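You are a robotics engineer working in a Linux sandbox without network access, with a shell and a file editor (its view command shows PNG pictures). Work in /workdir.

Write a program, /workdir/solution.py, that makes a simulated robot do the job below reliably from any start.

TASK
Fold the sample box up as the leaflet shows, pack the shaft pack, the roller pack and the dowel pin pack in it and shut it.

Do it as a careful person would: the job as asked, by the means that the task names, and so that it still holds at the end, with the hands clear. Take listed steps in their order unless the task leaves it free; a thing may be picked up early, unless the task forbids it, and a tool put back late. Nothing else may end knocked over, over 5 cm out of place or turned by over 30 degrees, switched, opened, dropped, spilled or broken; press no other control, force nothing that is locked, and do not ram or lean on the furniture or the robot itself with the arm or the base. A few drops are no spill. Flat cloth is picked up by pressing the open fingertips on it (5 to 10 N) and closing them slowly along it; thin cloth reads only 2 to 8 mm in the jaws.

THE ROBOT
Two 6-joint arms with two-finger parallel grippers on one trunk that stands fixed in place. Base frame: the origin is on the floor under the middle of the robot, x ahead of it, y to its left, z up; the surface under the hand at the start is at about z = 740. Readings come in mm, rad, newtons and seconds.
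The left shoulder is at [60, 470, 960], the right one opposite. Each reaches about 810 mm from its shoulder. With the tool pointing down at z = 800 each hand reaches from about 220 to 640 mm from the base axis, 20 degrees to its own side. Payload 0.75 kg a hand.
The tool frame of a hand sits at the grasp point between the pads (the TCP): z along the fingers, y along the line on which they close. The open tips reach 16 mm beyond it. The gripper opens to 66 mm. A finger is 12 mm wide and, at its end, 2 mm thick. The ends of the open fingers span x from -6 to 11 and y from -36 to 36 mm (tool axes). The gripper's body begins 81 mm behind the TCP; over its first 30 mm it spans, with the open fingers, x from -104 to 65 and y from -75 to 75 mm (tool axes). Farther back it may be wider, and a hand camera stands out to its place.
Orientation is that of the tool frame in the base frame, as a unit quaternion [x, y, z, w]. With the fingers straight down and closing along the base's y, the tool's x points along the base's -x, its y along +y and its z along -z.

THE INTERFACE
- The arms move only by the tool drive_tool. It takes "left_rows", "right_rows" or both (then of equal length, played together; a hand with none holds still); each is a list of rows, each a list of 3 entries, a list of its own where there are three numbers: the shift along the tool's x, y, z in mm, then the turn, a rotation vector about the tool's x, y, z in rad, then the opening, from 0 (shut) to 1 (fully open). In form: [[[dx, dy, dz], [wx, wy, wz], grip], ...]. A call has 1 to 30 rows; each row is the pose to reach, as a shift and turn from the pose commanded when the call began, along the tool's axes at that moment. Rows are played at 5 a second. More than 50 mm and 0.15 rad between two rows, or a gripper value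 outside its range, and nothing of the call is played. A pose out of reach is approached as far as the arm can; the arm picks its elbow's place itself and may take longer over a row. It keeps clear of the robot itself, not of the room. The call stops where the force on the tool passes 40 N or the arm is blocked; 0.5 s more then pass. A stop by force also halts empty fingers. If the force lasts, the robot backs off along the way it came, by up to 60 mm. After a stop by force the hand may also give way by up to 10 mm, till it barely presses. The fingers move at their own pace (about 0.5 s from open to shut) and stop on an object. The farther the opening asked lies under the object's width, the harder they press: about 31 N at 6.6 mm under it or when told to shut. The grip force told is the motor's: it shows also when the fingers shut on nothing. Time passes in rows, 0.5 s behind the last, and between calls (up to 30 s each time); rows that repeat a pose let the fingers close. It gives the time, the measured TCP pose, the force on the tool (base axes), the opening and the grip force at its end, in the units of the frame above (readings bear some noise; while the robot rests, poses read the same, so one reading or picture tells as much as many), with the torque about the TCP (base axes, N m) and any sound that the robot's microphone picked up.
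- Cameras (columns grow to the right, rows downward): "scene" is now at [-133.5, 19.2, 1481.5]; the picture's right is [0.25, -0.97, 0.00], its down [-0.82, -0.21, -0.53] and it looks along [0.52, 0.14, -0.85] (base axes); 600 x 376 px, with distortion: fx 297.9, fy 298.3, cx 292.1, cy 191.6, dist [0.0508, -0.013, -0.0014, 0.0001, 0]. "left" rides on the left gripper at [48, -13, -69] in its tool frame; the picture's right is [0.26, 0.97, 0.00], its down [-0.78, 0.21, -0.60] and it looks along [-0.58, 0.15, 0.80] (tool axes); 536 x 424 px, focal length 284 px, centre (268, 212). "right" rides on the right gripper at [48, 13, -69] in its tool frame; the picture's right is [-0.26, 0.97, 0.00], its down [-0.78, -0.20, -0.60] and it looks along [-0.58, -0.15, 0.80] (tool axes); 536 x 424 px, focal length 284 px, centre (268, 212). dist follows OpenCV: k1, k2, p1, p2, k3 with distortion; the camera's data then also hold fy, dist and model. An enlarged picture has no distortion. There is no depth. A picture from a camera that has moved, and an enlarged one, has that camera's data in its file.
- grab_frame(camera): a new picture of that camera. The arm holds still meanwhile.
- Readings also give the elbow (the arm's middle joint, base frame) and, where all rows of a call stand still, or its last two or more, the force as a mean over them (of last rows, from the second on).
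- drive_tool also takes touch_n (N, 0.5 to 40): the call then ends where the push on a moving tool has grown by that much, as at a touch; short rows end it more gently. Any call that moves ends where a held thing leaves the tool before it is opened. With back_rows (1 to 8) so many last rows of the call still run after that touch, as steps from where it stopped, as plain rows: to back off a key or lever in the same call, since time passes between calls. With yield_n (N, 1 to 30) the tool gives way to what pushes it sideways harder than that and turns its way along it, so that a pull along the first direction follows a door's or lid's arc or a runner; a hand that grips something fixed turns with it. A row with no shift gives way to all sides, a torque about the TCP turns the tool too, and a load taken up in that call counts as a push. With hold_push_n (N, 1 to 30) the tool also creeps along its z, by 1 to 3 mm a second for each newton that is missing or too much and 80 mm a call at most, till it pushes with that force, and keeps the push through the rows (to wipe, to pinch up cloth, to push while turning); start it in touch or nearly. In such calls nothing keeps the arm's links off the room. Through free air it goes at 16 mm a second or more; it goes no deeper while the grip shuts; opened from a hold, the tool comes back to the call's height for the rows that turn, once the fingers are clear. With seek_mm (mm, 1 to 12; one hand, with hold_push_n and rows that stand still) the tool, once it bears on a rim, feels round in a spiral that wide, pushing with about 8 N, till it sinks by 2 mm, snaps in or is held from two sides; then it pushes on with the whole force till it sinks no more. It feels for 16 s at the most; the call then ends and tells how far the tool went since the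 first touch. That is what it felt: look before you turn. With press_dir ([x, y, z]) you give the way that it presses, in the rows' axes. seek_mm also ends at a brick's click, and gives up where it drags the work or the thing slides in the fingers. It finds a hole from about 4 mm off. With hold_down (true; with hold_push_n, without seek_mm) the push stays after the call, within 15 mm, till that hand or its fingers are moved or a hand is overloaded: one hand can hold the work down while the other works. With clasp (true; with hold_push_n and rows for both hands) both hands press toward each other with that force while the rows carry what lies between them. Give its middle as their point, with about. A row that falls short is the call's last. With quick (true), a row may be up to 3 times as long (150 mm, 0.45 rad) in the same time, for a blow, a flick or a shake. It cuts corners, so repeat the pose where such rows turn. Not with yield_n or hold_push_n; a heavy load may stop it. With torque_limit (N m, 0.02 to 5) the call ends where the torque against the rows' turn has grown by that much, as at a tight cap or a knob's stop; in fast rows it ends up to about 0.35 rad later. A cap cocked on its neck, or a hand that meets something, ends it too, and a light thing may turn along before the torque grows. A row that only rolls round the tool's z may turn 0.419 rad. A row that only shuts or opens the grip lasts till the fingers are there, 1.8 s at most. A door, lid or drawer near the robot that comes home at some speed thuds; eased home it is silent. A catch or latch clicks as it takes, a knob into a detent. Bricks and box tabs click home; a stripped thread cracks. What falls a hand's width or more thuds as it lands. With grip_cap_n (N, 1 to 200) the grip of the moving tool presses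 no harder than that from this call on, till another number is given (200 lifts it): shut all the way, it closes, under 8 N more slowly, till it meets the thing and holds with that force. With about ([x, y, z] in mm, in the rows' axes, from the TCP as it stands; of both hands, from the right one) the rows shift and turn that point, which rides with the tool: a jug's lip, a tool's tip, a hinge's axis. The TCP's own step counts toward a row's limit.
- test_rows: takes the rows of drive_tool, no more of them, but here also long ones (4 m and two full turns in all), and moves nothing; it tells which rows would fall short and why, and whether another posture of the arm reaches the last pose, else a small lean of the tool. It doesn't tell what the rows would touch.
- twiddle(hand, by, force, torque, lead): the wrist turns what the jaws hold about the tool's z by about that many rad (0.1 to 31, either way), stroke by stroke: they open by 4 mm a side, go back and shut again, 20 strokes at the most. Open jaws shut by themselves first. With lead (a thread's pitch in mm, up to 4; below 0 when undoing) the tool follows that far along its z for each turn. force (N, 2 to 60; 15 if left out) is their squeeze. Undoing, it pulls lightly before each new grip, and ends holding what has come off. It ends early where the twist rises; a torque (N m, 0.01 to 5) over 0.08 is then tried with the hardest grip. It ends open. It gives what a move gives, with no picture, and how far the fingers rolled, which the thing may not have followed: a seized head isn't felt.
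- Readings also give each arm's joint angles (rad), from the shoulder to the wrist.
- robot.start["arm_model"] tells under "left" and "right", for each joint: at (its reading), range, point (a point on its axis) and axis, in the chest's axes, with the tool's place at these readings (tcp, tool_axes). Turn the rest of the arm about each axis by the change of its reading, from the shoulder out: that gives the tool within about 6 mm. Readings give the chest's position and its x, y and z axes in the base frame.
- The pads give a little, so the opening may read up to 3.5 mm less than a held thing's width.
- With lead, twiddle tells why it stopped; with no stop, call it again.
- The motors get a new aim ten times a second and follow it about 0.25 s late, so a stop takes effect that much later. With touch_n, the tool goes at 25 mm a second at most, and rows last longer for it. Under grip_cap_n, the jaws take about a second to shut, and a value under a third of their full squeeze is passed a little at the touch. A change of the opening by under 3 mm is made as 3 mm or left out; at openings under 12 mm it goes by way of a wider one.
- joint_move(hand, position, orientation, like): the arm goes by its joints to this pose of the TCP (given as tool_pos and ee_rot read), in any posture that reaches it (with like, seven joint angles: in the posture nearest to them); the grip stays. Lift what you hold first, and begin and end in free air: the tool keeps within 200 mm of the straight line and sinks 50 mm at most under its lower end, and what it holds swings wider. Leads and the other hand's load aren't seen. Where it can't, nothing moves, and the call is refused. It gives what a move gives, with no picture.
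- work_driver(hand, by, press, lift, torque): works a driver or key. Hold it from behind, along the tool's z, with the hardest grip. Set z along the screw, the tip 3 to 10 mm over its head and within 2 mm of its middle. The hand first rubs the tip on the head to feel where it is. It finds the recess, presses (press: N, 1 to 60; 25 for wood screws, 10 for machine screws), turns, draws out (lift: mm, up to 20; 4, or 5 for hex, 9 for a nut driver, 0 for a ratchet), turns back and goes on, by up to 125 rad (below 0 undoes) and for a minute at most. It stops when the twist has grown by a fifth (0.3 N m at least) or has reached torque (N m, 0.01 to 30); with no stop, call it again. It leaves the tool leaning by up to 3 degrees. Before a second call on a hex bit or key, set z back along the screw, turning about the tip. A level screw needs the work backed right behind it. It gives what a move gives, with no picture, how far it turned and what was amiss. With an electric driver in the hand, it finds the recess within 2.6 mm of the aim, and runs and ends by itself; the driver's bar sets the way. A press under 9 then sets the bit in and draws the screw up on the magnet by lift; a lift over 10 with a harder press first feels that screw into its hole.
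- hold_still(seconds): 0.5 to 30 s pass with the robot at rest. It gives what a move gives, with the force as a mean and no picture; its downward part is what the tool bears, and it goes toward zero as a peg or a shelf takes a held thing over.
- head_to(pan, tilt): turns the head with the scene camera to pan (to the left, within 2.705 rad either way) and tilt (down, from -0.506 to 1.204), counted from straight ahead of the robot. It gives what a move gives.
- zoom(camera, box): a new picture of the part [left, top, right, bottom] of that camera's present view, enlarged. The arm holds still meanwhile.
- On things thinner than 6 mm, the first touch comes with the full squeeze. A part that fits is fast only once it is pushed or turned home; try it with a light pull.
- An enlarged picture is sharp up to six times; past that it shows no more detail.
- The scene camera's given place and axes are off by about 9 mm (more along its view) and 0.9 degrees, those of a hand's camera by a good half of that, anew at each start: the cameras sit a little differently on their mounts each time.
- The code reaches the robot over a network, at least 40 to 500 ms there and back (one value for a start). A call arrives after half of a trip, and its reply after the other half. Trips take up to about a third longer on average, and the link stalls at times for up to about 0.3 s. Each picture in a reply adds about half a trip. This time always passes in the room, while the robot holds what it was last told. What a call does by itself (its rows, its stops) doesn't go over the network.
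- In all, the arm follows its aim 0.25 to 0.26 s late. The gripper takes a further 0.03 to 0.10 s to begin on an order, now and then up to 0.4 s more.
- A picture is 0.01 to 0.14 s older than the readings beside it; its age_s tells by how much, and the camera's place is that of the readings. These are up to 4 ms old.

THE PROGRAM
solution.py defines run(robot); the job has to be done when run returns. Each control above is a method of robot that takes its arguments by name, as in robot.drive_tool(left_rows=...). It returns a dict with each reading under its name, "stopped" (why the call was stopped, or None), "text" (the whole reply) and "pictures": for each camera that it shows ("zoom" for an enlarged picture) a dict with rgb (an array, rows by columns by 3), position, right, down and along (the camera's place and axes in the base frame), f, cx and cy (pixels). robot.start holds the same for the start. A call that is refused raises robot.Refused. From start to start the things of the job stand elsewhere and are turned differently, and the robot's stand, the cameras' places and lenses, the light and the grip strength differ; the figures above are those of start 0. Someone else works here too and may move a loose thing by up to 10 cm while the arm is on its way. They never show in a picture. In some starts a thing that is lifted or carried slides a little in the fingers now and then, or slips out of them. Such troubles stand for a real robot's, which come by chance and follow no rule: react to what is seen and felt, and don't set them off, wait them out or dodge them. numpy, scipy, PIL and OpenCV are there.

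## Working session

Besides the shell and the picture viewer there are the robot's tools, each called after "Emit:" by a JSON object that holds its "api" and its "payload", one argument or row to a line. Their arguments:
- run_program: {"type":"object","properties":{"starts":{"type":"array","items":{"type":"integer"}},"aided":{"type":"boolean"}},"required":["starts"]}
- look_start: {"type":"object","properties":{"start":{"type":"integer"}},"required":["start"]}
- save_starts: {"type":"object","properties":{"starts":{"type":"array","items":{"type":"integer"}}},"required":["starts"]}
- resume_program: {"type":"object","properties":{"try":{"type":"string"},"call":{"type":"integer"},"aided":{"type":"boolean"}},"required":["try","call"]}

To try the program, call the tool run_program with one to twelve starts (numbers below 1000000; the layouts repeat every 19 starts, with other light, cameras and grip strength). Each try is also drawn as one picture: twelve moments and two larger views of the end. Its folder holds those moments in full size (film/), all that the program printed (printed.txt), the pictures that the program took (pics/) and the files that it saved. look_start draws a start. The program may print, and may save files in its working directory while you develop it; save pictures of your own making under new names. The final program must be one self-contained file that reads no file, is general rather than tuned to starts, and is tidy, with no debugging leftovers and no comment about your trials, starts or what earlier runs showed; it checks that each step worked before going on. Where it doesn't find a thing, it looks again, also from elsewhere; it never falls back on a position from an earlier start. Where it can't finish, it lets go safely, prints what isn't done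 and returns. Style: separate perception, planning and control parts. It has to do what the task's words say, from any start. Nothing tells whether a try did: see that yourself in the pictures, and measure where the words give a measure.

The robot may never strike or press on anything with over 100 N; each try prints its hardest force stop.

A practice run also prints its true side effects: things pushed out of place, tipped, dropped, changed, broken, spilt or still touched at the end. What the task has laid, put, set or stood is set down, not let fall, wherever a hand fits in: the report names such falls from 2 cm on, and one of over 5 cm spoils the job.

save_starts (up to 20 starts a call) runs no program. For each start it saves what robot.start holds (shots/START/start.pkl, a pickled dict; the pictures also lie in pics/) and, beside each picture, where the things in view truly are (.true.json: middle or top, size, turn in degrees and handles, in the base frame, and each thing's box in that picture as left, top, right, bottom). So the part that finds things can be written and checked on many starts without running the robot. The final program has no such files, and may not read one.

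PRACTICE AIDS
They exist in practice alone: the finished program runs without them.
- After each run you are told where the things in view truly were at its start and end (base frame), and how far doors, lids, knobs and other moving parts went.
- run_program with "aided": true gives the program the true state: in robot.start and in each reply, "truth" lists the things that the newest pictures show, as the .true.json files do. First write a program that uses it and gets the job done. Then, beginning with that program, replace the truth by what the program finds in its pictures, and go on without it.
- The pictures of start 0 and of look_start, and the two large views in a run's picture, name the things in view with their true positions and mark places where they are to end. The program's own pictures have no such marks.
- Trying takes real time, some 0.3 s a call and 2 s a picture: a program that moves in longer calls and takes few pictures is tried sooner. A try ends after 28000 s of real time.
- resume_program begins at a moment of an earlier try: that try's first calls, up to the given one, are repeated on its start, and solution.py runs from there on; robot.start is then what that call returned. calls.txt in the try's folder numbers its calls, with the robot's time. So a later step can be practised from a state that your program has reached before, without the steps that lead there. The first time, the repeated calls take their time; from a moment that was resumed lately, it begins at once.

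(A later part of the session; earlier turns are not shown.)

Emit:
{"api": "run_program", "payload": {
  "starts": [27,32,35,37,24,36,31,28],
  "aided": true
}}

```text
start 27: the program ran to its end; ended at 1207 s after 717 calls; force stops 1, the hardest at 40 N; side effects: none; picture: runs/060_start27/film.png
truly, at the start (base frame, mm): sample box middle [452.0, 286.0, 741.0], turned 2.0 degrees; shaft pack middle [360.0, 72.0, 752.0], turned 2.0 degrees; sample box inside top [452.0, 288.0, 743.0], turned 2.0 degrees; roller pack middle [487.0, -61.0, 754.0], turned -93.0 degrees; dowel pin pack middle [596.0, -116.0, 750.0], turned -76.0 degrees; sample box left side middle [329.0, 282.0, 741.0], turned to 0.0 degrees (shut 90.0, open 0.0); sample box inner wall middle [457.0, 119.0, 741.0], turned to -0.0 degrees (shut 90.0, open 0.0); sample box left back ear middle [326.0, 390.0, 741.0], turned to 0.0 degrees (shut 90.0, open 0.0); sample box left front ear middle [332.0, 175.0, 741.0], turned to -0.0 degrees (shut 90.0, open 0.0); sample box back wall middle [449.0, 394.0, 741.0], turned to -0.0 degrees (shut 90.0, open 0.0); sample box front wall middle [455.0, 178.0, 741.0], turned to -0.0 degrees (shut 90.0, open 0.0); sample box wall top middle [456.0, 148.0, 741.0], turned to -0.0 degrees (shut 90.0, open 0.0); sample box right side middle [575.0, 290.0, 741.0], turned to 0.0 degrees (shut 90.0, open 0.0); sample box left lid wing middle [333.0, 497.0, 741.0], turned to 0.0 degrees (shut 90.0, open 0.0); sample box lid middle [446.0, 497.0, 741.0], turned to 0.0 degrees (shut 90.0, open 0.0); sample box right back ear middle [572.0, 397.0, 741.0], turned to 0.0 degrees (shut 90.0, open 0.0)
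truly, at the end (base frame, mm): sample box middle [396.0, -77.0, 741.0], turned -1.0 degrees; shaft pack middle [395.0, -32.0, 755.0], turned 1.0 degrees; sample box inside top [396.0, -75.0, 743.0], turned -1.0 degrees; roller pack middle [361.0, -89.0, 757.0], turned -93.0 degrees; dowel pin pack middle [428.0, -92.0, 753.0], turned -90.0 degrees; sample box lid flap middle [399.0, 189.0, 855.0], turned to 64.0 degrees (shut 90.0, open 0.0)
truly, parts that move: sample box left side turns from 90 (shut) to 0 (open) degrees: 0 at the start, 0 to 160.1 on the way, 88.9 at the end; sample box inner wall turns from 90 (shut) to 0 (open) degrees: -0 at the start, -0 to 154.8 on the way, 98.5 at the end; sample box left back ear turns from 90 (shut) to 0 (open) degrees: 0 at the start, -74.8 to 161.2 on the way, 84.9 at the end; sample box left front ear turns from 90 (shut) to 0 (open) degrees: -0 at the start, -75.2 to 160.4 on the way, 89.6 at the end; sample box back wall turns from 90 (shut) to 0 (open) degrees: -0 at the start, -0.6 to 81.1 on the way, 26.5 at the end; sample box front wall turns from 90 (shut) to 0 (open) degrees: -0 at the start, -0.1 to 90.6 on the way, 89.5 at the end; sample box wall top turns from 90 (shut) to 0 (open) degrees: -0 at the start, -0.3 to 80.9 on the way, 80.6 at the end; sample box right side turns from 90 (shut) to 0 (open) degrees: 0 at the start, 0 to 160.5 on the way, 88.9 at the end

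start 32: the program ran to its end; ended at 1255 s after 861 calls; force stops 39, the hardest at 48 N; side effects: samples is still touched; picture: runs/060_start32/film.png
truly, at the start (base frame, mm): sample box middle [348.0, 208.0, 741.0], turned -8.0 degrees; shaft pack middle [524.0, -1.0, 752.0], turned 161.0 degrees; sample box inside top [348.0, 210.0, 743.0], turned -8.0 degrees; roller pack middle [302.0, -178.0, 754.0], turned -113.0 degrees; dowel pin pack middle [271.0, -68.0, 750.0], turned -140.0 degrees; sample box right back ear middle [485.0, 298.0, 741.0], turned to 0.0 degrees (shut 90.0, open 0.0); sample box back wall middle [363.0, 315.0, 741.0], turned to -0.0 degrees (shut 90.0, open 0.0); sample box right side middle [470.0, 192.0, 741.0], turned to 0.0 degrees (shut 90.0, open 0.0); sample box right lid wing middle [488.0, 406.0, 741.0], turned to 0.0 degrees (shut 90.0, open 0.0); sample box lid middle [376.0, 417.0, 741.0], turned to 0.0 degrees (shut 90.0, open 0.0); sample box inner wall middle [326.0, 42.0, 741.0], turned to -0.0 degrees (shut 90.0, open 0.0); sample box wall top middle [330.0, 71.0, 741.0], turned to -0.0 degrees (shut 90.0, open 0.0); sample box left back ear middle [241.0, 331.0, 741.0], turned to 0.0 degrees (shut 90.0, open 0.0); sample box right front ear middle [456.0, 85.0, 741.0], turned to -0.0 degrees (shut 90.0, open 0.0); sample box front wall middle [334.0, 101.0, 741.0], turned to -0.0 degrees (shut 90.0, open 0.0); leaflet middle [673.0, 358.0, 873.0], turned -85.0 degrees
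truly, at the end (base frame, mm): sample box middle [418.0, -8.0, 741.0], turned -2.0 degrees; shaft pack middle [541.0, -276.0, 752.0], turned 179.0 degrees; sample box inside top [418.0, -6.0, 743.0], turned -2.0 degrees; roller pack middle [306.0, -281.0, 754.0], turned 179.0 degrees; dowel pin pack middle [403.0, -287.0, 750.0], turned -180.0 degrees; sample box inner wall middle [416.0, -82.0, 770.0], turned to 100.3 degrees (shut 90.0, open 0.0); sample box front wall middle [416.0, -89.0, 768.0], turned to 89.6 degrees (shut 90.0, open 0.0); sample box wall top middle [416.0, -86.0, 795.0], turned to 78.7 degrees (shut 90.0, open 0.0); sample box left front ear middle [348.0, -84.0, 769.0], turned to 89.6 degrees (shut 90.0, open 0.0); sample box left side middle [321.0, -4.0, 768.0], turned to 88.7 degrees (shut 90.0, open 0.0); sample box right side middle [515.0, -11.0, 768.0], turned to 88.8 degrees (shut 90.0, open 0.0); sample box right back ear middle [489.0, 71.0, 769.0], turned to 85.2 degrees (shut 90.0, open 0.0); sample box back wall middle [422.0, 101.0, 741.0], turned to -0.0 degrees (shut 90.0, open 0.0); sample box left back ear middle [347.0, 93.0, 769.0], turned to 48.5 degrees (shut 90.0, open 0.0); sample box lid flap middle [428.0, 278.0, 827.0], turned to 18.2 degrees (shut 90.0, open 0.0); sample box lid middle [425.0, 195.0, 777.0], turned to 27.2 degrees (shut 90.0, open 0.0)
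truly, parts that move: sample box right back ear turns from 90 (shut) to 0 (open) degrees: 0 at the start, -73 to 161.9 on the way, 85.2 at the end; sample box back wall turns from 90 (shut) to 0 (open) degrees: -0 at the start, -1 to 4.8 on the way, -0 at the end; sample box right side turns from 90 (shut) to 0 (open) degrees: 0 at the start, 0 to 160.9 on the way, 88.8 at the end; sample box right lid wing turns from 90 (shut) to 0 (open) degrees: 0 at the start, 0 to 0.1 on the way, 0.1 at the end; sample box lid turns from 90 (shut) to 0 (open) degrees: 0 at the start, -0.4 to 96.2 on the way, 27.2 at the end; sample box inner wall turns from 90 (shut) to 0 (open) degrees: -0 at the start, -0 to 154.8 on the way, 100.3 at the end; sample box wall top turns from 90 (shut) to 0 (open) degrees: -0 at the start, -0.2 to 80.8 on the way, 78.7 at the end; sample box left back ear turns from 90 (shut) to 0 (open) degrees: 0 at the start, -72.1 to 159.5 on the way, 48.5 at the end

start 35: the program ran to its end; ended at 937 s after 650 calls; force stops 1, the hardest at 40 N; side effects: none; picture: runs/060_start35/film.png
truly, at the start (base frame, mm): sample box middle [407.0, 305.0, 741.0], turned -22.0 degrees; shaft pack middle [502.0, -29.0, 752.0], turned 148.0 degrees; sample box inside top [408.0, 306.0, 743.0], turned -22.0 degrees; roller pack middle [329.0, -159.0, 754.0], turned 69.0 degrees; dowel pin pack middle [286.0, -16.0, 750.0], turned -122.0 degrees; sample box left side middle [293.0, 351.0, 741.0], turned to 0.0 degrees (shut 90.0, open 0.0); sample box back wall middle [448.0, 405.0, 741.0], turned to -0.0 degrees (shut 90.0, open 0.0); sample box front wall middle [366.0, 204.0, 741.0], turned to -0.0 degrees (shut 90.0, open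 0.0); sample box wall top middle [355.0, 177.0, 741.0], turned to -0.0 degrees (shut 90.0, open 0.0); sample box right side middle [521.0, 258.0, 741.0], turned to 0.0 degrees (shut 90.0, open 0.0); sample box left back ear middle [334.0, 451.0, 741.0], turned to 0.0 degrees (shut 90.0, open 0.0); sample box left front ear middle [253.0, 252.0, 741.0], turned to -0.0 degrees (shut 90.0, open 0.0); sample box inner wall middle [344.0, 150.0, 741.0], turned to -0.0 degrees (shut 90.0, open 0.0); sample box right back ear middle [562.0, 358.0, 741.0], turned to 0.0 degrees (shut 90.0, open 0.0); sample box right front ear middle [480.0, 159.0, 741.0], turned to -0.0 degrees (shut 90.0, open 0.0); sample box lid middle [487.0, 500.0, 741.0], turned to 0.0 degrees (shut 90.0, open 0.0)
truly, at the end (base frame, mm): sample box middle [408.0, -76.0, 741.0], turned 6.0 degrees; shaft pack middle [399.0, -32.0, 755.0], turned -174.0 degrees; sample box inside top [408.0, -74.0, 743.0], turned 6.0 degrees; roller pack middle [374.0, -94.0, 757.0], turned 96.0 degrees; dowel pin pack middle [439.0, -89.0, 753.0], turned -84.0 degrees; sample box lid flap middle [379.0, 194.0, 847.0], turned to 61.8 degrees (shut 90.0, open 0.0)
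truly, parts that move: sample box left side turns from 90 (shut) to 0 (open) degrees: 0 at the start, 0 to 150.6 on the way, 88.9 at the end; sample box back wall turns from 90 (shut) to 0 (open) degrees: -0 at the start, -0.1 to 81.2 on the way, 24.5 at the end; sample box front wall turns from 90 (shut) to 0 (open) degrees: -0 at the start, -0.1 to 90.6 on the way, 89.5 at the end; sample box wall top turns from 90 (shut) to 0 (open) degrees: -0 at the start, -0.3 to 81.6 on the way, 80.3 at the end; sample box right side turns from 90 (shut) to 0 (open) degrees: 0 at the start, 0 to 160.1 on the way, 88.9 at the end; sample box left back ear turns from 90 (shut) to 0 (open) degrees: 0 at the start, -38.2 to 160.4 on the way, 85.8 at the end; sample box left front ear turns from 90 (shut) to 0 (open) degrees: -0 at the start, -38.2 to 161.5 on the way, 89.6 at the end; sample box inner wall turns from 90 (shut) to 0 (open) degrees: -0 at the start, -0 to 154.8 on the way, 98.8 at the end

start 37: the program ran to its end; ended at 1502 s after 796 calls; force stops 1, the hardest at 40 N; side effects: sample shaft was dropped, not set down; shaft pack was let fall 5 cm into its place; picture: runs/060_start37/film.png
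truly, at the start (base frame, mm): sample box middle [320.0, 309.0, 741.0], turned 11.0 degrees; shaft pack middle [296.0, 48.0, 752.0], turned 21.0 degrees; sample box inside top [319.0, 311.0, 743.0], turned 11.0 degrees; roller pack middle [370.0, -101.0, 754.0], turned -104.0 degrees; dowel pin pack middle [457.0, 37.0, 750.0], turned 105.0 degrees; sample box right side middle [441.0, 332.0, 741.0], turned to 0.0 degrees (shut 90.0, open 0.0); sample box back wall middle [300.0, 415.0, 741.0], turned to -0.0 degrees (shut 90.0, open 0.0); sample box right back ear middle [421.0, 437.0, 741.0], turned to 0.0 degrees (shut 90.0, open 0.0); sample box front wall middle [340.0, 203.0, 741.0], turned to -0.0 degrees (shut 90.0, open 0.0); sample box right front ear middle [460.0, 226.0, 741.0], turned to -0.0 degrees (shut 90.0, open 0.0); sample box wall top middle [345.0, 173.0, 741.0], turned to -0.0 degrees (shut 90.0, open 0.0); sample box left side middle [199.0, 286.0, 741.0], turned to 0.0 degrees (shut 90.0, open 0.0); sample box inner wall middle [350.0, 144.0, 741.0], turned to -0.0 degrees (shut 90.0, open 0.0); sample box lid middle [281.0, 517.0, 741.0], turned to 0.0 degrees (shut 90.0, open 0.0); sample box right lid wing middle [391.0, 541.0, 741.0], turned to 0.0 degrees (shut 90.0, open 0.0); sample box left front ear middle [218.0, 181.0, 741.0], turned to -0.0 degrees (shut 90.0, open 0.0)
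truly, at the end (base frame, mm): sample box middle [394.0, -74.0, 741.0], turned 8.0 degrees; shaft pack middle [374.0, -29.0, 755.0], turned 26.0 degrees; sample box inside top [394.0, -72.0, 743.0], turned 8.0 degrees; roller pack middle [369.0, -107.0, 757.0], turned -82.0 degrees; dowel pin pack middle [426.0, -85.0, 753.0], turned 98.0 degrees; sample box wall top middle [405.0, -152.0, 796.0], turned to 59.5 degrees (shut 90.0, open 0.0); sample box front wall middle [406.0, -155.0, 768.0], turned to 90.3 degrees (shut 90.0, open 0.0); sample box inner wall middle [405.0, -148.0, 772.0], turned to 118.3 degrees (shut 90.0, open 0.0); sample box left side middle [298.0, -88.0, 768.0], turned to 88.7 degrees (shut 90.0, open 0.0); sample box right side middle [490.0, -60.0, 768.0], turned to 88.5 degrees (shut 90.0, open 0.0); sample box left back ear middle [315.0, -4.0, 769.0], turned to 84.1 degrees (shut 90.0, open 0.0); sample box right back ear middle [450.0, 23.0, 769.0], turned to 70.6 degrees (shut 90.0, open 0.0); sample box back wall middle [379.0, 33.0, 746.0], turned to 10.6 degrees (shut 90.0, open 0.0); sample box lid flap middle [352.0, 214.0, 798.0], turned to 63.6 degrees (shut 90.0, open 0.0)
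truly, parts that move: sample box right side turns from 90 (shut) to 0 (open) degrees: 0 at the start, 0 to 160.3 on the way, 88.5 at the end; sample box back wall turns from 90 (shut) to 0 (open) degrees: -0 at the start, -1.1 to 81.3 on the way, 10.6 at the end; sample box right back ear turns from 90 (shut) to 0 (open) degrees: 0 at the start, -74.4 to 162.3 on the way, 70.6 at the end; sample box front wall turns from 90 (shut) to 0 (open) degrees: -0 at the start, -0.1 to 90.5 on the way, 90.3 at the end; sample box right front ear turns from 90 (shut) to 0 (open) degrees: -0 at the start, -75.6 to 161 on the way, 89.6 at the end; sample box wall top turns from 90 (shut) to 0 (open) degrees: -0 at the start, -0.3 to 80.1 on the way, 59.5 at the end; sample box left side turns from 90 (shut) to 0 (open) degrees: 0 at the start, 0 to 160.8 on the way, 88.7 at the end; sample box inner wall turns from 90 (shut) to 0 (open) degrees: -0 at the start, -0 to 154.8 on the way, 118.3 at the end

start 24: the program ran to its end; ended at 1235 s after 859 calls; force stops 2, the hardest at 46 N; side effects: none; picture: runs/060_start24/film.png
truly, at the start (base frame, mm): sample box middle [344.0, 237.0, 741.0], turned 10.0 degrees; shaft pack middle [411.0, -79.0, 752.0], turned -54.0 degrees; sample box inside top [343.0, 239.0, 743.0], turned 10.0 degrees; roller pack middle [259.0, -85.0, 754.0], turned -133.0 degrees; dowel pin pack middle [251.0, -273.0, 750.0], turned -162.0 degrees; sample box front wall middle [362.0, 130.0, 741.0], turned to -0.0 degrees (shut 90.0, open 0.0); sample box wall top middle [367.0, 101.0, 741.0], turned to -0.0 degrees (shut 90.0, open 0.0); sample box inner wall middle [372.0, 72.0, 741.0], turned to -0.0 degrees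 (shut 90.0, open 0.0); sample box right side middle [465.0, 258.0, 741.0], turned to 0.0 degrees (shut 90.0, open 0.0); sample box right front ear middle [483.0, 152.0, 741.0], turned to -0.0 degrees (shut 90.0, open 0.0); sample box left side middle [222.0, 216.0, 741.0], turned to 0.0 degrees (shut 90.0, open 0.0); sample box left front ear middle [240.0, 110.0, 741.0], turned to -0.0 degrees (shut 90.0, open 0.0); sample box back wall middle [325.0, 344.0, 741.0], turned to -0.0 degrees (shut 90.0, open 0.0); leaflet middle [606.0, 296.0, 873.0], turned -83.0 degrees; sample box right back ear middle [447.0, 364.0, 741.0], turned to 0.0 degrees (shut 90.0, open 0.0); sample box left back ear middle [204.0, 322.0, 741.0], turned to 0.0 degrees (shut 90.0, open 0.0)
truly, at the end (base frame, mm): sample box middle [434.0, -99.0, 741.0], turned 9.0 degrees; shaft pack middle [425.0, -54.0, 755.0], turned -171.0 degrees; sample box inside top [433.0, -97.0, 743.0], turned 9.0 degrees; roller pack middle [402.0, -128.0, 757.0], turned -77.0 degrees; dowel pin pack middle [465.0, -110.0, 753.0], turned -81.0 degrees; sample box lid flap middle [393.0, 167.0, 852.0], turned to 62.3 degrees (shut 90.0, open 0.0)
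truly, parts that move: sample box front wall turns from 90 (shut) to 0 (open) degrees: -0 at the start, -0.1 to 90.5 on the way, 89.6 at the end; sample box wall top turns from 90 (shut) to 0 (open) degrees: -0 at the start, -0.3 to 80.3 on the way, 79.3 at the end; sample box inner wall turns from 90 (shut) to 0 (open) degrees: -0 at the start, -0 to 154.7 on the way, 99.8 at the end; sample box right side turns from 90 (shut) to 0 (open) degrees: 0 at the start, 0 to 160 on the way, 88.9 at the end; sample box right front ear turns from 90 (shut) to 0 (open) degrees: -0 at the start, -74.2 to 159.4 on the way, 89.6 at the end; sample box left side turns from 90 (shut) to 0 (open) degrees: 0 at the start, 0 to 161 on the way, 88.9 at the end; sample box left front ear turns from 90 (shut) to 0 (open) degrees: -0 at the start, -77 to 159.8 on the way, 89.6 at the end; sample box back wall turns from 90 (shut) to 0 (open) degrees: -0 at the start, -0.6 to 81.1 on the way, 25.6 at the end

start 36: the program ran to its end; ended at 847 s after 576 calls; force stops 1, the hardest at 40 N; side effects: samples lid is still touched; samples flap is still touched; picture: runs/060_start36/film.png
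truly, at the start (base frame, mm): sample box middle [293.0, 161.0, 741.0], turned -2.0 degrees; shaft pack middle [357.0, -91.0, 752.0], turned -2.0 degrees; sample box inside top [293.0, 163.0, 743.0], turned -2.0 degrees; roller pack middle [471.0, -175.0, 754.0], turned -77.0 degrees; dowel pin pack middle [371.0, -287.0, 750.0], turned 67.0 degrees; sample box inner wall middle [288.0, -6.0, 741.0], turned to -0.0 degrees (shut 90.0, open 0.0); sample box wall top middle [289.0, 23.0, 741.0], turned to -0.0 degrees (shut 90.0, open 0.0); sample box front wall middle [290.0, 53.0, 741.0], turned to -0.0 degrees (shut 90.0, open 0.0); sample box right side middle [416.0, 158.0, 741.0], turned to 0.0 degrees (shut 90.0, open 0.0); sample box right front ear middle [413.0, 50.0, 741.0], turned to -0.0 degrees (shut 90.0, open 0.0); sample box back wall middle [296.0, 270.0, 741.0], turned to -0.0 degrees (shut 90.0, open 0.0); sample box right back ear middle [419.0, 265.0, 741.0], turned to 0.0 degrees (shut 90.0, open 0.0); sample box lid middle [299.0, 372.0, 741.0], turned to 0.0 degrees (shut 90.0, open 0.0); sample box right lid wing middle [411.0, 373.0, 741.0], turned to 0.0 degrees (shut 90.0, open 0.0); sample box left lid wing middle [186.0, 379.0, 741.0], turned to 0.0 degrees (shut 90.0, open 0.0); sample box lid flap middle [301.0, 471.0, 741.0], turned to 0.0 degrees (shut 90.0, open 0.0)
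truly, at the end (base frame, mm): sample box middle [459.0, -41.0, 741.0], turned 56.0 degrees; shaft pack middle [389.0, -23.0, 762.0], turned 153.0 degrees; sample box inside top [457.0, -40.0, 743.0], turned 56.0 degrees; roller pack middle [489.0, -38.0, 757.0], turned -43.0 degrees; dowel pin pack middle [503.0, 0.0, 753.0], turned 137.0 degrees; sample box wall top middle [524.0, -84.0, 795.0], turned to 75.5 degrees (shut 90.0, open 0.0); sample box front wall middle [527.0, -86.0, 768.0], turned to 89.7 degrees (shut 90.0, open 0.0); sample box inner wall middle [521.0, -82.0, 770.0], turned to 103.5 degrees (shut 90.0, open 0.0); sample box left side middle [404.0, -121.0, 768.0], turned to 88.4 degrees (shut 90.0, open 0.0); sample box right side middle [513.0, 40.0, 768.0], turned to 88.4 degrees (shut 90.0, open 0.0); sample box left back ear middle [346.0, -49.0, 769.0], turned to 68.7 degrees (shut 90.0, open 0.0); sample box right back ear middle [424.0, 67.0, 769.0], turned to 68.7 degrees (shut 90.0, open 0.0); sample box back wall middle [369.0, 19.0, 746.0], turned to 10.1 degrees (shut 90.0, open 0.0); desk calendar middle [830.0, -280.0, 805.0], turned -105.0 degrees; leaflet middle [744.0, 98.0, 873.0], turned -76.0 degrees; sample box left lid wing middle [237.0, -2.0, 792.0], turned to 91.5 degrees (shut 90.0, open 0.0)
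truly, parts that move: sample box inner wall turns from 90 (shut) to 0 (open) degrees: -0 at the start, -0 to 154.9 on the way, 103.5 at the end; sample box wall top turns from 90 (shut) to 0 (open) degrees: -0 at the start, -0.4 to 80.5 on the way, 75.5 at the end; sample box front wall turns from 90 (shut) to 0 (open) degrees: -0 at the start, -0.1 to 90.5 on the way, 89.7 at the end; sample box right side turns from 90 (shut) to 0 (open) degrees: 0 at the start, 0 to 160.7 on the way, 88.4 at the end; sample box right front ear turns from 90 (shut) to 0 (open) degrees: -0 at the start, -77 to 160.9 on the way, 89.9 at the end; sample box back wall turns from 90 (shut) to 0 (open) degrees: -0 at the start, -1.3 to 79.8 on the way, 10.1 at the end; sample box right back ear turns from 90 (shut) to 0 (open) degrees: 0 at the start, -71.8 to 159.7 on the way, 68.7 at the end; sample box lid turns from 90 (shut) to 0 (open) degrees: 0 at the start, -1.9 to 11.8 on the way, 5.8 at the end

start 31: the program ran to its end; ended at 1072 s after 621 calls; force stops 1, the hardest at 40 N; side effects: samples lid is still touched; picture: runs/060_start31/film.png
truly, at the start (base frame, mm): sample box middle [347.0, 155.0, 741.0], turned -19.0 degrees; shaft pack middle [289.0, -106.0, 752.0], turned 24.0 degrees; sample box inside top [348.0, 157.0, 743.0], turned -19.0 degrees; roller pack middle [338.0, -238.0, 754.0], turned 174.0 degrees; dowel pin pack middle [514.0, -202.0, 750.0], turned 32.0 degrees; sample box inner wall middle [294.0, -4.0, 741.0], turned to -0.0 degrees (shut 90.0, open 0.0); sample box wall top middle [303.0, 24.0, 741.0], turned to -0.0 degrees (shut 90.0, open 0.0); sample box right front ear middle [430.0, 14.0, 741.0], turned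 to -0.0 degrees (shut 90.0, open 0.0); sample box front wall middle [313.0, 53.0, 741.0], turned to -0.0 degrees (shut 90.0, open 0.0); sample box left side middle [231.0, 194.0, 741.0], turned to 0.0 degrees (shut 90.0, open 0.0); sample box right side middle [464.0, 116.0, 741.0], turned to 0.0 degrees (shut 90.0, open 0.0); sample box back wall middle [382.0, 258.0, 741.0], turned to -0.0 degrees (shut 90.0, open 0.0); sample box left back ear middle [265.0, 296.0, 741.0], turned to 0.0 degrees (shut 90.0, open 0.0); sample box right back ear middle [498.0, 218.0, 741.0], turned to 0.0 degrees (shut 90.0, open 0.0); sample box lid middle [415.0, 355.0, 741.0], turned to 0.0 degrees (shut 90.0, open 0.0); sample box left lid wing middle [309.0, 394.0, 741.0], turned to 0.0 degrees (shut 90.0, open 0.0)
truly, at the end (base frame, mm): sample box middle [464.0, -41.0, 741.0], turned 66.0 degrees; shaft pack middle [403.0, -38.0, 762.0], turned 159.0 degrees; sample box inside top [462.0, -40.0, 743.0], turned 66.0 degrees; roller pack middle [492.0, -41.0, 757.0], turned -23.0 degrees; dowel pin pack middle [491.0, 0.0, 753.0], turned 157.0 degrees; sample box wall top middle [535.0, -73.0, 795.0], turned to 74.9 degrees (shut 90.0, open 0.0); sample box left front ear middle [507.0, -135.0, 769.0], turned to 89.9 degrees (shut 90.0, open 0.0); sample box front wall middle [538.0, -75.0, 768.0], turned to 89.7 degrees (shut 90.0, open 0.0); sample box inner wall middle [532.0, -72.0, 770.0], turned to 104.0 degrees (shut 90.0, open 0.0); sample box left side middle [423.0, -129.0, 768.0], turned to 88.4 degrees (shut 90.0, open 0.0); sample box right front ear middle [563.0, -11.0, 769.0], turned to 89.9 degrees (shut 90.0, open 0.0); sample box right side middle [504.0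, 48.0, 768.0], turned to 88.4 degrees (shut 90.0, open 0.0); sample box left back ear middle [359.0, -69.0, 769.0], turned to 80.0 degrees (shut 90.0, open 0.0); sample box right back ear middle [413.0, 58.0, 769.0], turned to 73.4 degrees (shut 90.0, open 0.0); sample box back wall middle [366.0, 4.0, 748.0], turned to 13.4 degrees (shut 90.0, open 0.0); leaflet middle [675.0, 141.0, 873.0], turned -90.0 degrees
truly, parts that move: sample box inner wall turns from 90 (shut) to 0 (open) degrees: -0 at the start, -0 to 154.8 on the way, 104 at the end; sample box wall top turns from 90 (shut) to 0 (open) degrees: -0 at the start, -0.3 to 80.6 on the way, 74.9 at the end; sample box right front ear turns from 90 (shut) to 0 (open) degrees: -0 at the start, -75.5 to 159.7 on the way, 89.9 at the end; sample box front wall turns from 90 (shut) to 0 (open) degrees: -0 at the start, -0.1 to 90.6 on the way, 89.7 at the end; sample box left side turns from 90 (shut) to 0 (open) degrees: 0 at the start, 0 to 150.6 on the way, 88.4 at the end; sample box right side turns from 90 (shut) to 0 (open) degrees: 0 at the start, 0 to 160.3 on the way, 88.4 at the end; sample box back wall turns from 90 (shut) to 0 (open) degrees: -0 at the start, -1 to 81.4 on the way, 13.4 at the end; sample box left back ear turns from 90 (shut) to 0 (open) degrees: 0 at the start, -38 to 160 on the way, 80 at the end

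start 28: the program ran to its end; ended at 1206 s after 721 calls; force stops 0; side effects: none; picture: runs/060_start28/film.png
truly, at the start (base frame, mm): sample box middle [449.0, 279.0, 741.0], turned 33.0 degrees; shaft pack middle [280.0, -40.0, 752.0], turned 128.0 degrees; sample box inside top [449.0, 280.0, 743.0], turned 33.0 degrees; roller pack middle [406.0, -105.0, 754.0], turned 97.0 degrees; dowel pin pack middle [515.0, -56.0, 750.0], turned -139.0 degrees; sample box left side middle [346.0, 211.0, 741.0], turned to 0.0 degrees (shut 90.0, open 0.0); sample box left back ear middle [288.0, 301.0, 741.0], turned to 0.0 degrees (shut 90.0, open 0.0); sample box back wall middle [390.0, 369.0, 741.0], turned to -0.0 degrees (shut 90.0, open 0.0); sample box left front ear middle [405.0, 121.0, 741.0], turned to -0.0 degrees (shut 90.0, open 0.0); sample box front wall middle [509.0, 188.0, 741.0], turned to -0.0 degrees (shut 90.0, open 0.0); sample box left lid wing middle [238.0, 397.0, 741.0], turned to 0.0 degrees (shut 90.0, open 0.0); sample box lid middle [334.0, 455.0, 741.0], turned to 0.0 degrees (shut 90.0, open 0.0); sample box wall top middle [525.0, 163.0, 741.0], turned to -0.0 degrees (shut 90.0, open 0.0); sample box right side middle [553.0, 346.0, 741.0], turned to 0.0 degrees (shut 90.0, open 0.0); sample box right back ear middle [494.0, 436.0, 741.0], turned to 0.0 degrees (shut 90.0, open 0.0); sample box inner wall middle [541.0, 138.0, 741.0], turned to -0.0 degrees (shut 90.0, open 0.0)
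truly, at the end (base frame, mm): sample box middle [366.0, -53.0, 741.0], turned 2.0 degrees; shaft pack middle [362.0, -6.0, 755.0], turned 3.0 degrees; sample box inside top [366.0, -51.0, 743.0], turned 2.0 degrees; roller pack middle [331.0, -71.0, 757.0], turned 93.0 degrees; dowel pin pack middle [398.0, -65.0, 753.0], turned -88.0 degrees; sample box lid flap middle [357.0, 217.0, 849.0], turned to 62.9 degrees (shut 90.0, open 0.0)
truly, parts that move: sample box left side turns from 90 (shut) to 0 (open) degrees: 0 at the start, 0 to 149.6 on the way, 89 at the end; sample box left back ear turns from 90 (shut) to 0 (open) degrees: 0 at the start, -33.7 to 159.1 on the way, 86.9 at the end; sample box back wall turns from 90 (shut) to 0 (open) degrees: -0 at the start, -0 to 81.7 on the way, 25 at the end; sample box left front ear turns from 90 (shut) to 0 (open) degrees: -0 at the start, -33.8 to 162 on the way, 89.6 at the end; sample box front wall turns from 90 (shut) to 0 (open) degrees: -0 at the start, -0.1 to 91.5 on the way, 89.5 at the end; sample box left lid wing turns from 90 (shut) to 0 (open) degrees: 0 at the start, 0 to 169.6 on the way, 94.9 at the end; sample box lid turns from 90 (shut) to 0 (open) degrees: 0 at the start, -1.9 to 11.8 on the way, -0.8 at the end; sample box wall top turns from 90 (shut) to 0 (open) degrees: -0 at the start, -1.1 to 83.7 on the way, 83 at the end
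```

```bash
cd /workdir && ./sm 60 | head -120
```

```text
## start24: carry:2 drag:6 p.sideL:2 l.sideR:6 take_pack:10 l.wingR:6 withdraw:2 press_down:3 lower_pack:10 
 EXTRA 244 ['stopped in row 14 (left hand): force at 40 N 
 EXTRA 403 [('heard', 'click, click')]
 EXTRA 582 ['stopped in row 2 (left hand): force at 46 N 
Trying again, since the shaft pack isn't in sight.
Trying again, since the shaft pack isn't in sight.
<run_path>.Stopped: the shaft pack isn't in sight
END 1234.5 [434.0, -99.0, 741.0] 9.0 0 flap=62
== checkpoint fold_lid call 611 t=920.2
## start27: drag:4 take_pack:11 press_down:3 withdraw:4 lower_pack:9 
 EXTRA 187 ['stopped in row 26 (left hand): force at 40 N 
 EXTRA 345 [('heard', 'click, click')]
 EXTRA 346 [('left OOR', 'row 7 (row 7: the arm would meet the other arm; short by 13.0 mm and 0.0 rad)')]
Trying again, since row 7 (row 7: the arm would meet the other arm; short by 13.0 mm and 0.0 rad).
 RESHAPED {'front': (52, 90), 'top': (30, 79), 'inner': (82, 101)}
Trying again, since the shaft pack isn't in sight.
Trying again, since the shaft pack isn't in sight.
 -> False
<run_path>.Stopped: the shaft pack isn't in sight
END 1206.6 [396.0, -77.0, 741.0] -1.0 0 flap=64
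== checkpoint fold_lid call 477 t=847.6
## start28: roll_front:5 drag:5 l.sideR:2 take_pack:10 press_down:2 withdraw:2 lower_pack:9 
 NOT THERE shaft pack
 EXTRA 384 [('heard', 'click, click')]
 EXTRA 563 ['stopped in row 7 (right hand): the held thing left the tool
Trying again, since stopped in row 7 (right hand): the held thing left the tool
Trying again, since the shaft pack isn't in sight.
<run_path>.Stopped: the shaft pack isn't in sight
END 1205.4 [366.0, -53.0, 741.0] 2.0 0 flap=63
== checkpoint fold_lid call 495 t=866.5
## start31: carry:2 drag:3 take_pack:9 withdraw:2 lower_pack:9 
 RESHAPED {'back': (26, 50), 'lid': (0, 44)}
 #603 t=1036 find_box:820 scene NOFIT [403.2 -83.5 1.5] err=[-59.8 -42.5 -64.5] front=90 top=79/75 inner=101/104 back=50~7/13 lid=44~7/8 fla
Trying again, since the box isn't in sight.
 RESHAPED {'back': (26, 88), 'lid': (0, 92)}
 #612 t=1051 find_box:820 scene NOFIT [316. 40. -38.5] err=[-147. 81. -104.5] front=90 top=79 inner=101 back=88~7 lid=92~7 flap=60 wingR=91 
 RESHAPED {'back': (26, 50), 'lid': (0, 44)}
 #613 t=1051 find_box:820 scene NOFIT [403.2 -83.5 1.5] err=[-59.8 -42.5 -64.5] front=90 top=79 inner=101 back=50~7 lid=44~7 flap=60 wingR=9
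 RESHAPED {'back': (26, 23), 'lid': (0, 0)}
<run_path>.Stopped: the right hand can't reach [533. -66. 869.]
END 1071.8 [464.0, -41.0, 741.0] 66.0 0 top=75 front=90 inner=104 back=13
== checkpoint fold_lid call 424 t=754.9
## start32: roll_front:4 drag:8 p.sideL:3 take_pack:3 raise_back:9 seat_front:4 withdraw:4 p.sideR:2 lower_pack:3 
 #765 t=1101 raise_back:2181 left NOFIT [416.5 -4.8 -2. ] err=[-1.5 3.2 0. ] front=90 top=79 inner=101 back=20~10/-0 lid=0~3/27 flap=18~8
 #781 t=1127 raise_back:2181 left NOFIT [416.9 -5.1 -1.7] err=[-1.1 2.9 0.3] front=90 top=79 inner=101 back=20~10/-0 flap=18~8
 #798 t=1155 raise_back:2181 left NOFIT [417.1 -5.1 -1.7] err=[-0.9 2.9 0.3] front=90 top=79 inner=101 back=20~10/-0 lid=0~3/27 flap=18~8
Trying again, since the back wall doesn't come up.
 #829 t=1203 raise_back:2181 left NOFIT [416.6 -4.5 -2. ] err=[-1.4 2.5 -0. ] front=90 top=79 inner=101 back=20~10/-0 lid=0~3/27 flap=18~8
 #842 t=1227 raise_back:2181 left NOFIT [417. -4.9 -1.7] err=[-1. 3.1 0.3] front=90 top=79 inner=101 back=20~10/-0 lid=0~3/28 flap=18~8
 #857 t=1252 raise_back:2181 left NOFIT [417.2 -4.9 -1.8] err=[-0.8 3.1 0.2] front=90 top=79 inner=101 back=20~10/-0 lid=0~3/27 flap=18~8
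 RESHAPED {'back': (20, 23)}
<run_path>.Stopped: the back wall doesn't come up
END 1252.3 [418.0, -8.0, 741.0] -2.0 0 inner=100 front=90 top=79 flap=18 lid=27
== checkpoint fold_front call 677 t=952.2
## start35: carry:2 drag:4 take_pack:8 withdraw:2 press_down:3 lower_pack:8 
 NOT THERE shaft pack
 EXTRA 175 ['stopped in row 26 (left hand): force at 40 N 
 EXTRA 198 ['stopped in row 5 (left hand): the held thing left the tool
 EXTRA 310 [('heard', 'click, click')]
Trying again, since the shaft pack isn't in sight.
Trying again, since the shaft pack isn't in sight.
<run_path>.Stopped: the shaft pack isn't in sight
END 937.2 [408.0, -76.0, 741.0] 6.0 0 flap=62
== checkpoint fold_lid call 427 t=652.5
## start36: carry:2 drag:2 take_pack:7 withdraw:2 p.sideR:2 lower_pack:6 l.sideL:2 
 RESHAPED {'back': (25, 50), 'lid': (1, 44)}
 #558 t=816 find_box:820 scene NOFIT [391.3 -76.4 -2.7] err=[-67.7 -35.4 -58.7] front=90 top=79/76 inner=101/104 back=50~7/10 lid=44~7/6 fla
Trying again, since the box isn't in sight.
 RESHAPED {'back': (25, 88), 'lid': (1, 50)}
 #567 t=828 find_box:820 scene NOFIT [320. 60. -42.7] err=[-139. 101. -98.7] front=90 top=79 inner=101 back=88~7 lid=50~7 flap=56 wingR=95 w
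 RESHAPED {'back': (25, 50), 'lid': (1, 44)}
 #568 t=828 find_box:820 scene NOFIT [391.3 -76.4 -2.7] err=[-67.7 -35.4 -58.7] front=90 top=79 inner=101 back=50~7 lid=44~7 flap=56 wingR=9
 RESHAPED {'back': (25, 23), 'lid': (1, 0)}
<run_path>.Stopped: the right hand can't reach [521. -91. 869.]
END 846.4 [459.0, -41.0, 741.0] 56.0 0 top=76 front=90 inner=104 back=10 wingL=92
== checkpoint fold_lid call 415 t=634.9
## start37: carry:15 drag:4 p.sideL:2 l.sideR:3 take_pack:9 withdraw:2 lower_pack:9 
 EXTRA 217 ['stopped in row 14 (left hand): force at 40 N 
 EXTRA 351 [('heard', 'click, click')]
Trying again, since the shaft pack isn't in sight.
 #640 t=1209 move_pack:2054 scene NOFIT [392.5 -73.9 -1.6] err=[ -1.5 6.1 -10.6] front=90 top=79 inner=101 back=26/24 flap=61 wingR=95 wingL
 -> False
 #653 t=1231 pack:2204 right NOFIT [392.5 -73.9 -1.6] err=[ -5.5 -2.9 -12.6] front=90 top=79 inner=101 back=26/10 flap=61 wingR=95 wingL=99~
 RESHAPED {'back': (26, 0), 'lid': (0, 0)}
Trying again, since the box can't be brought within reach.
<run_path>.Stopped: the box can't be brought within reach
END 1500.0 [394.0, -74.0, 741.0] 8.0 0 top=60 front=90 inner=118 back=11 flap=64
== checkpoint fold_lid call 470 t=915.0
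```

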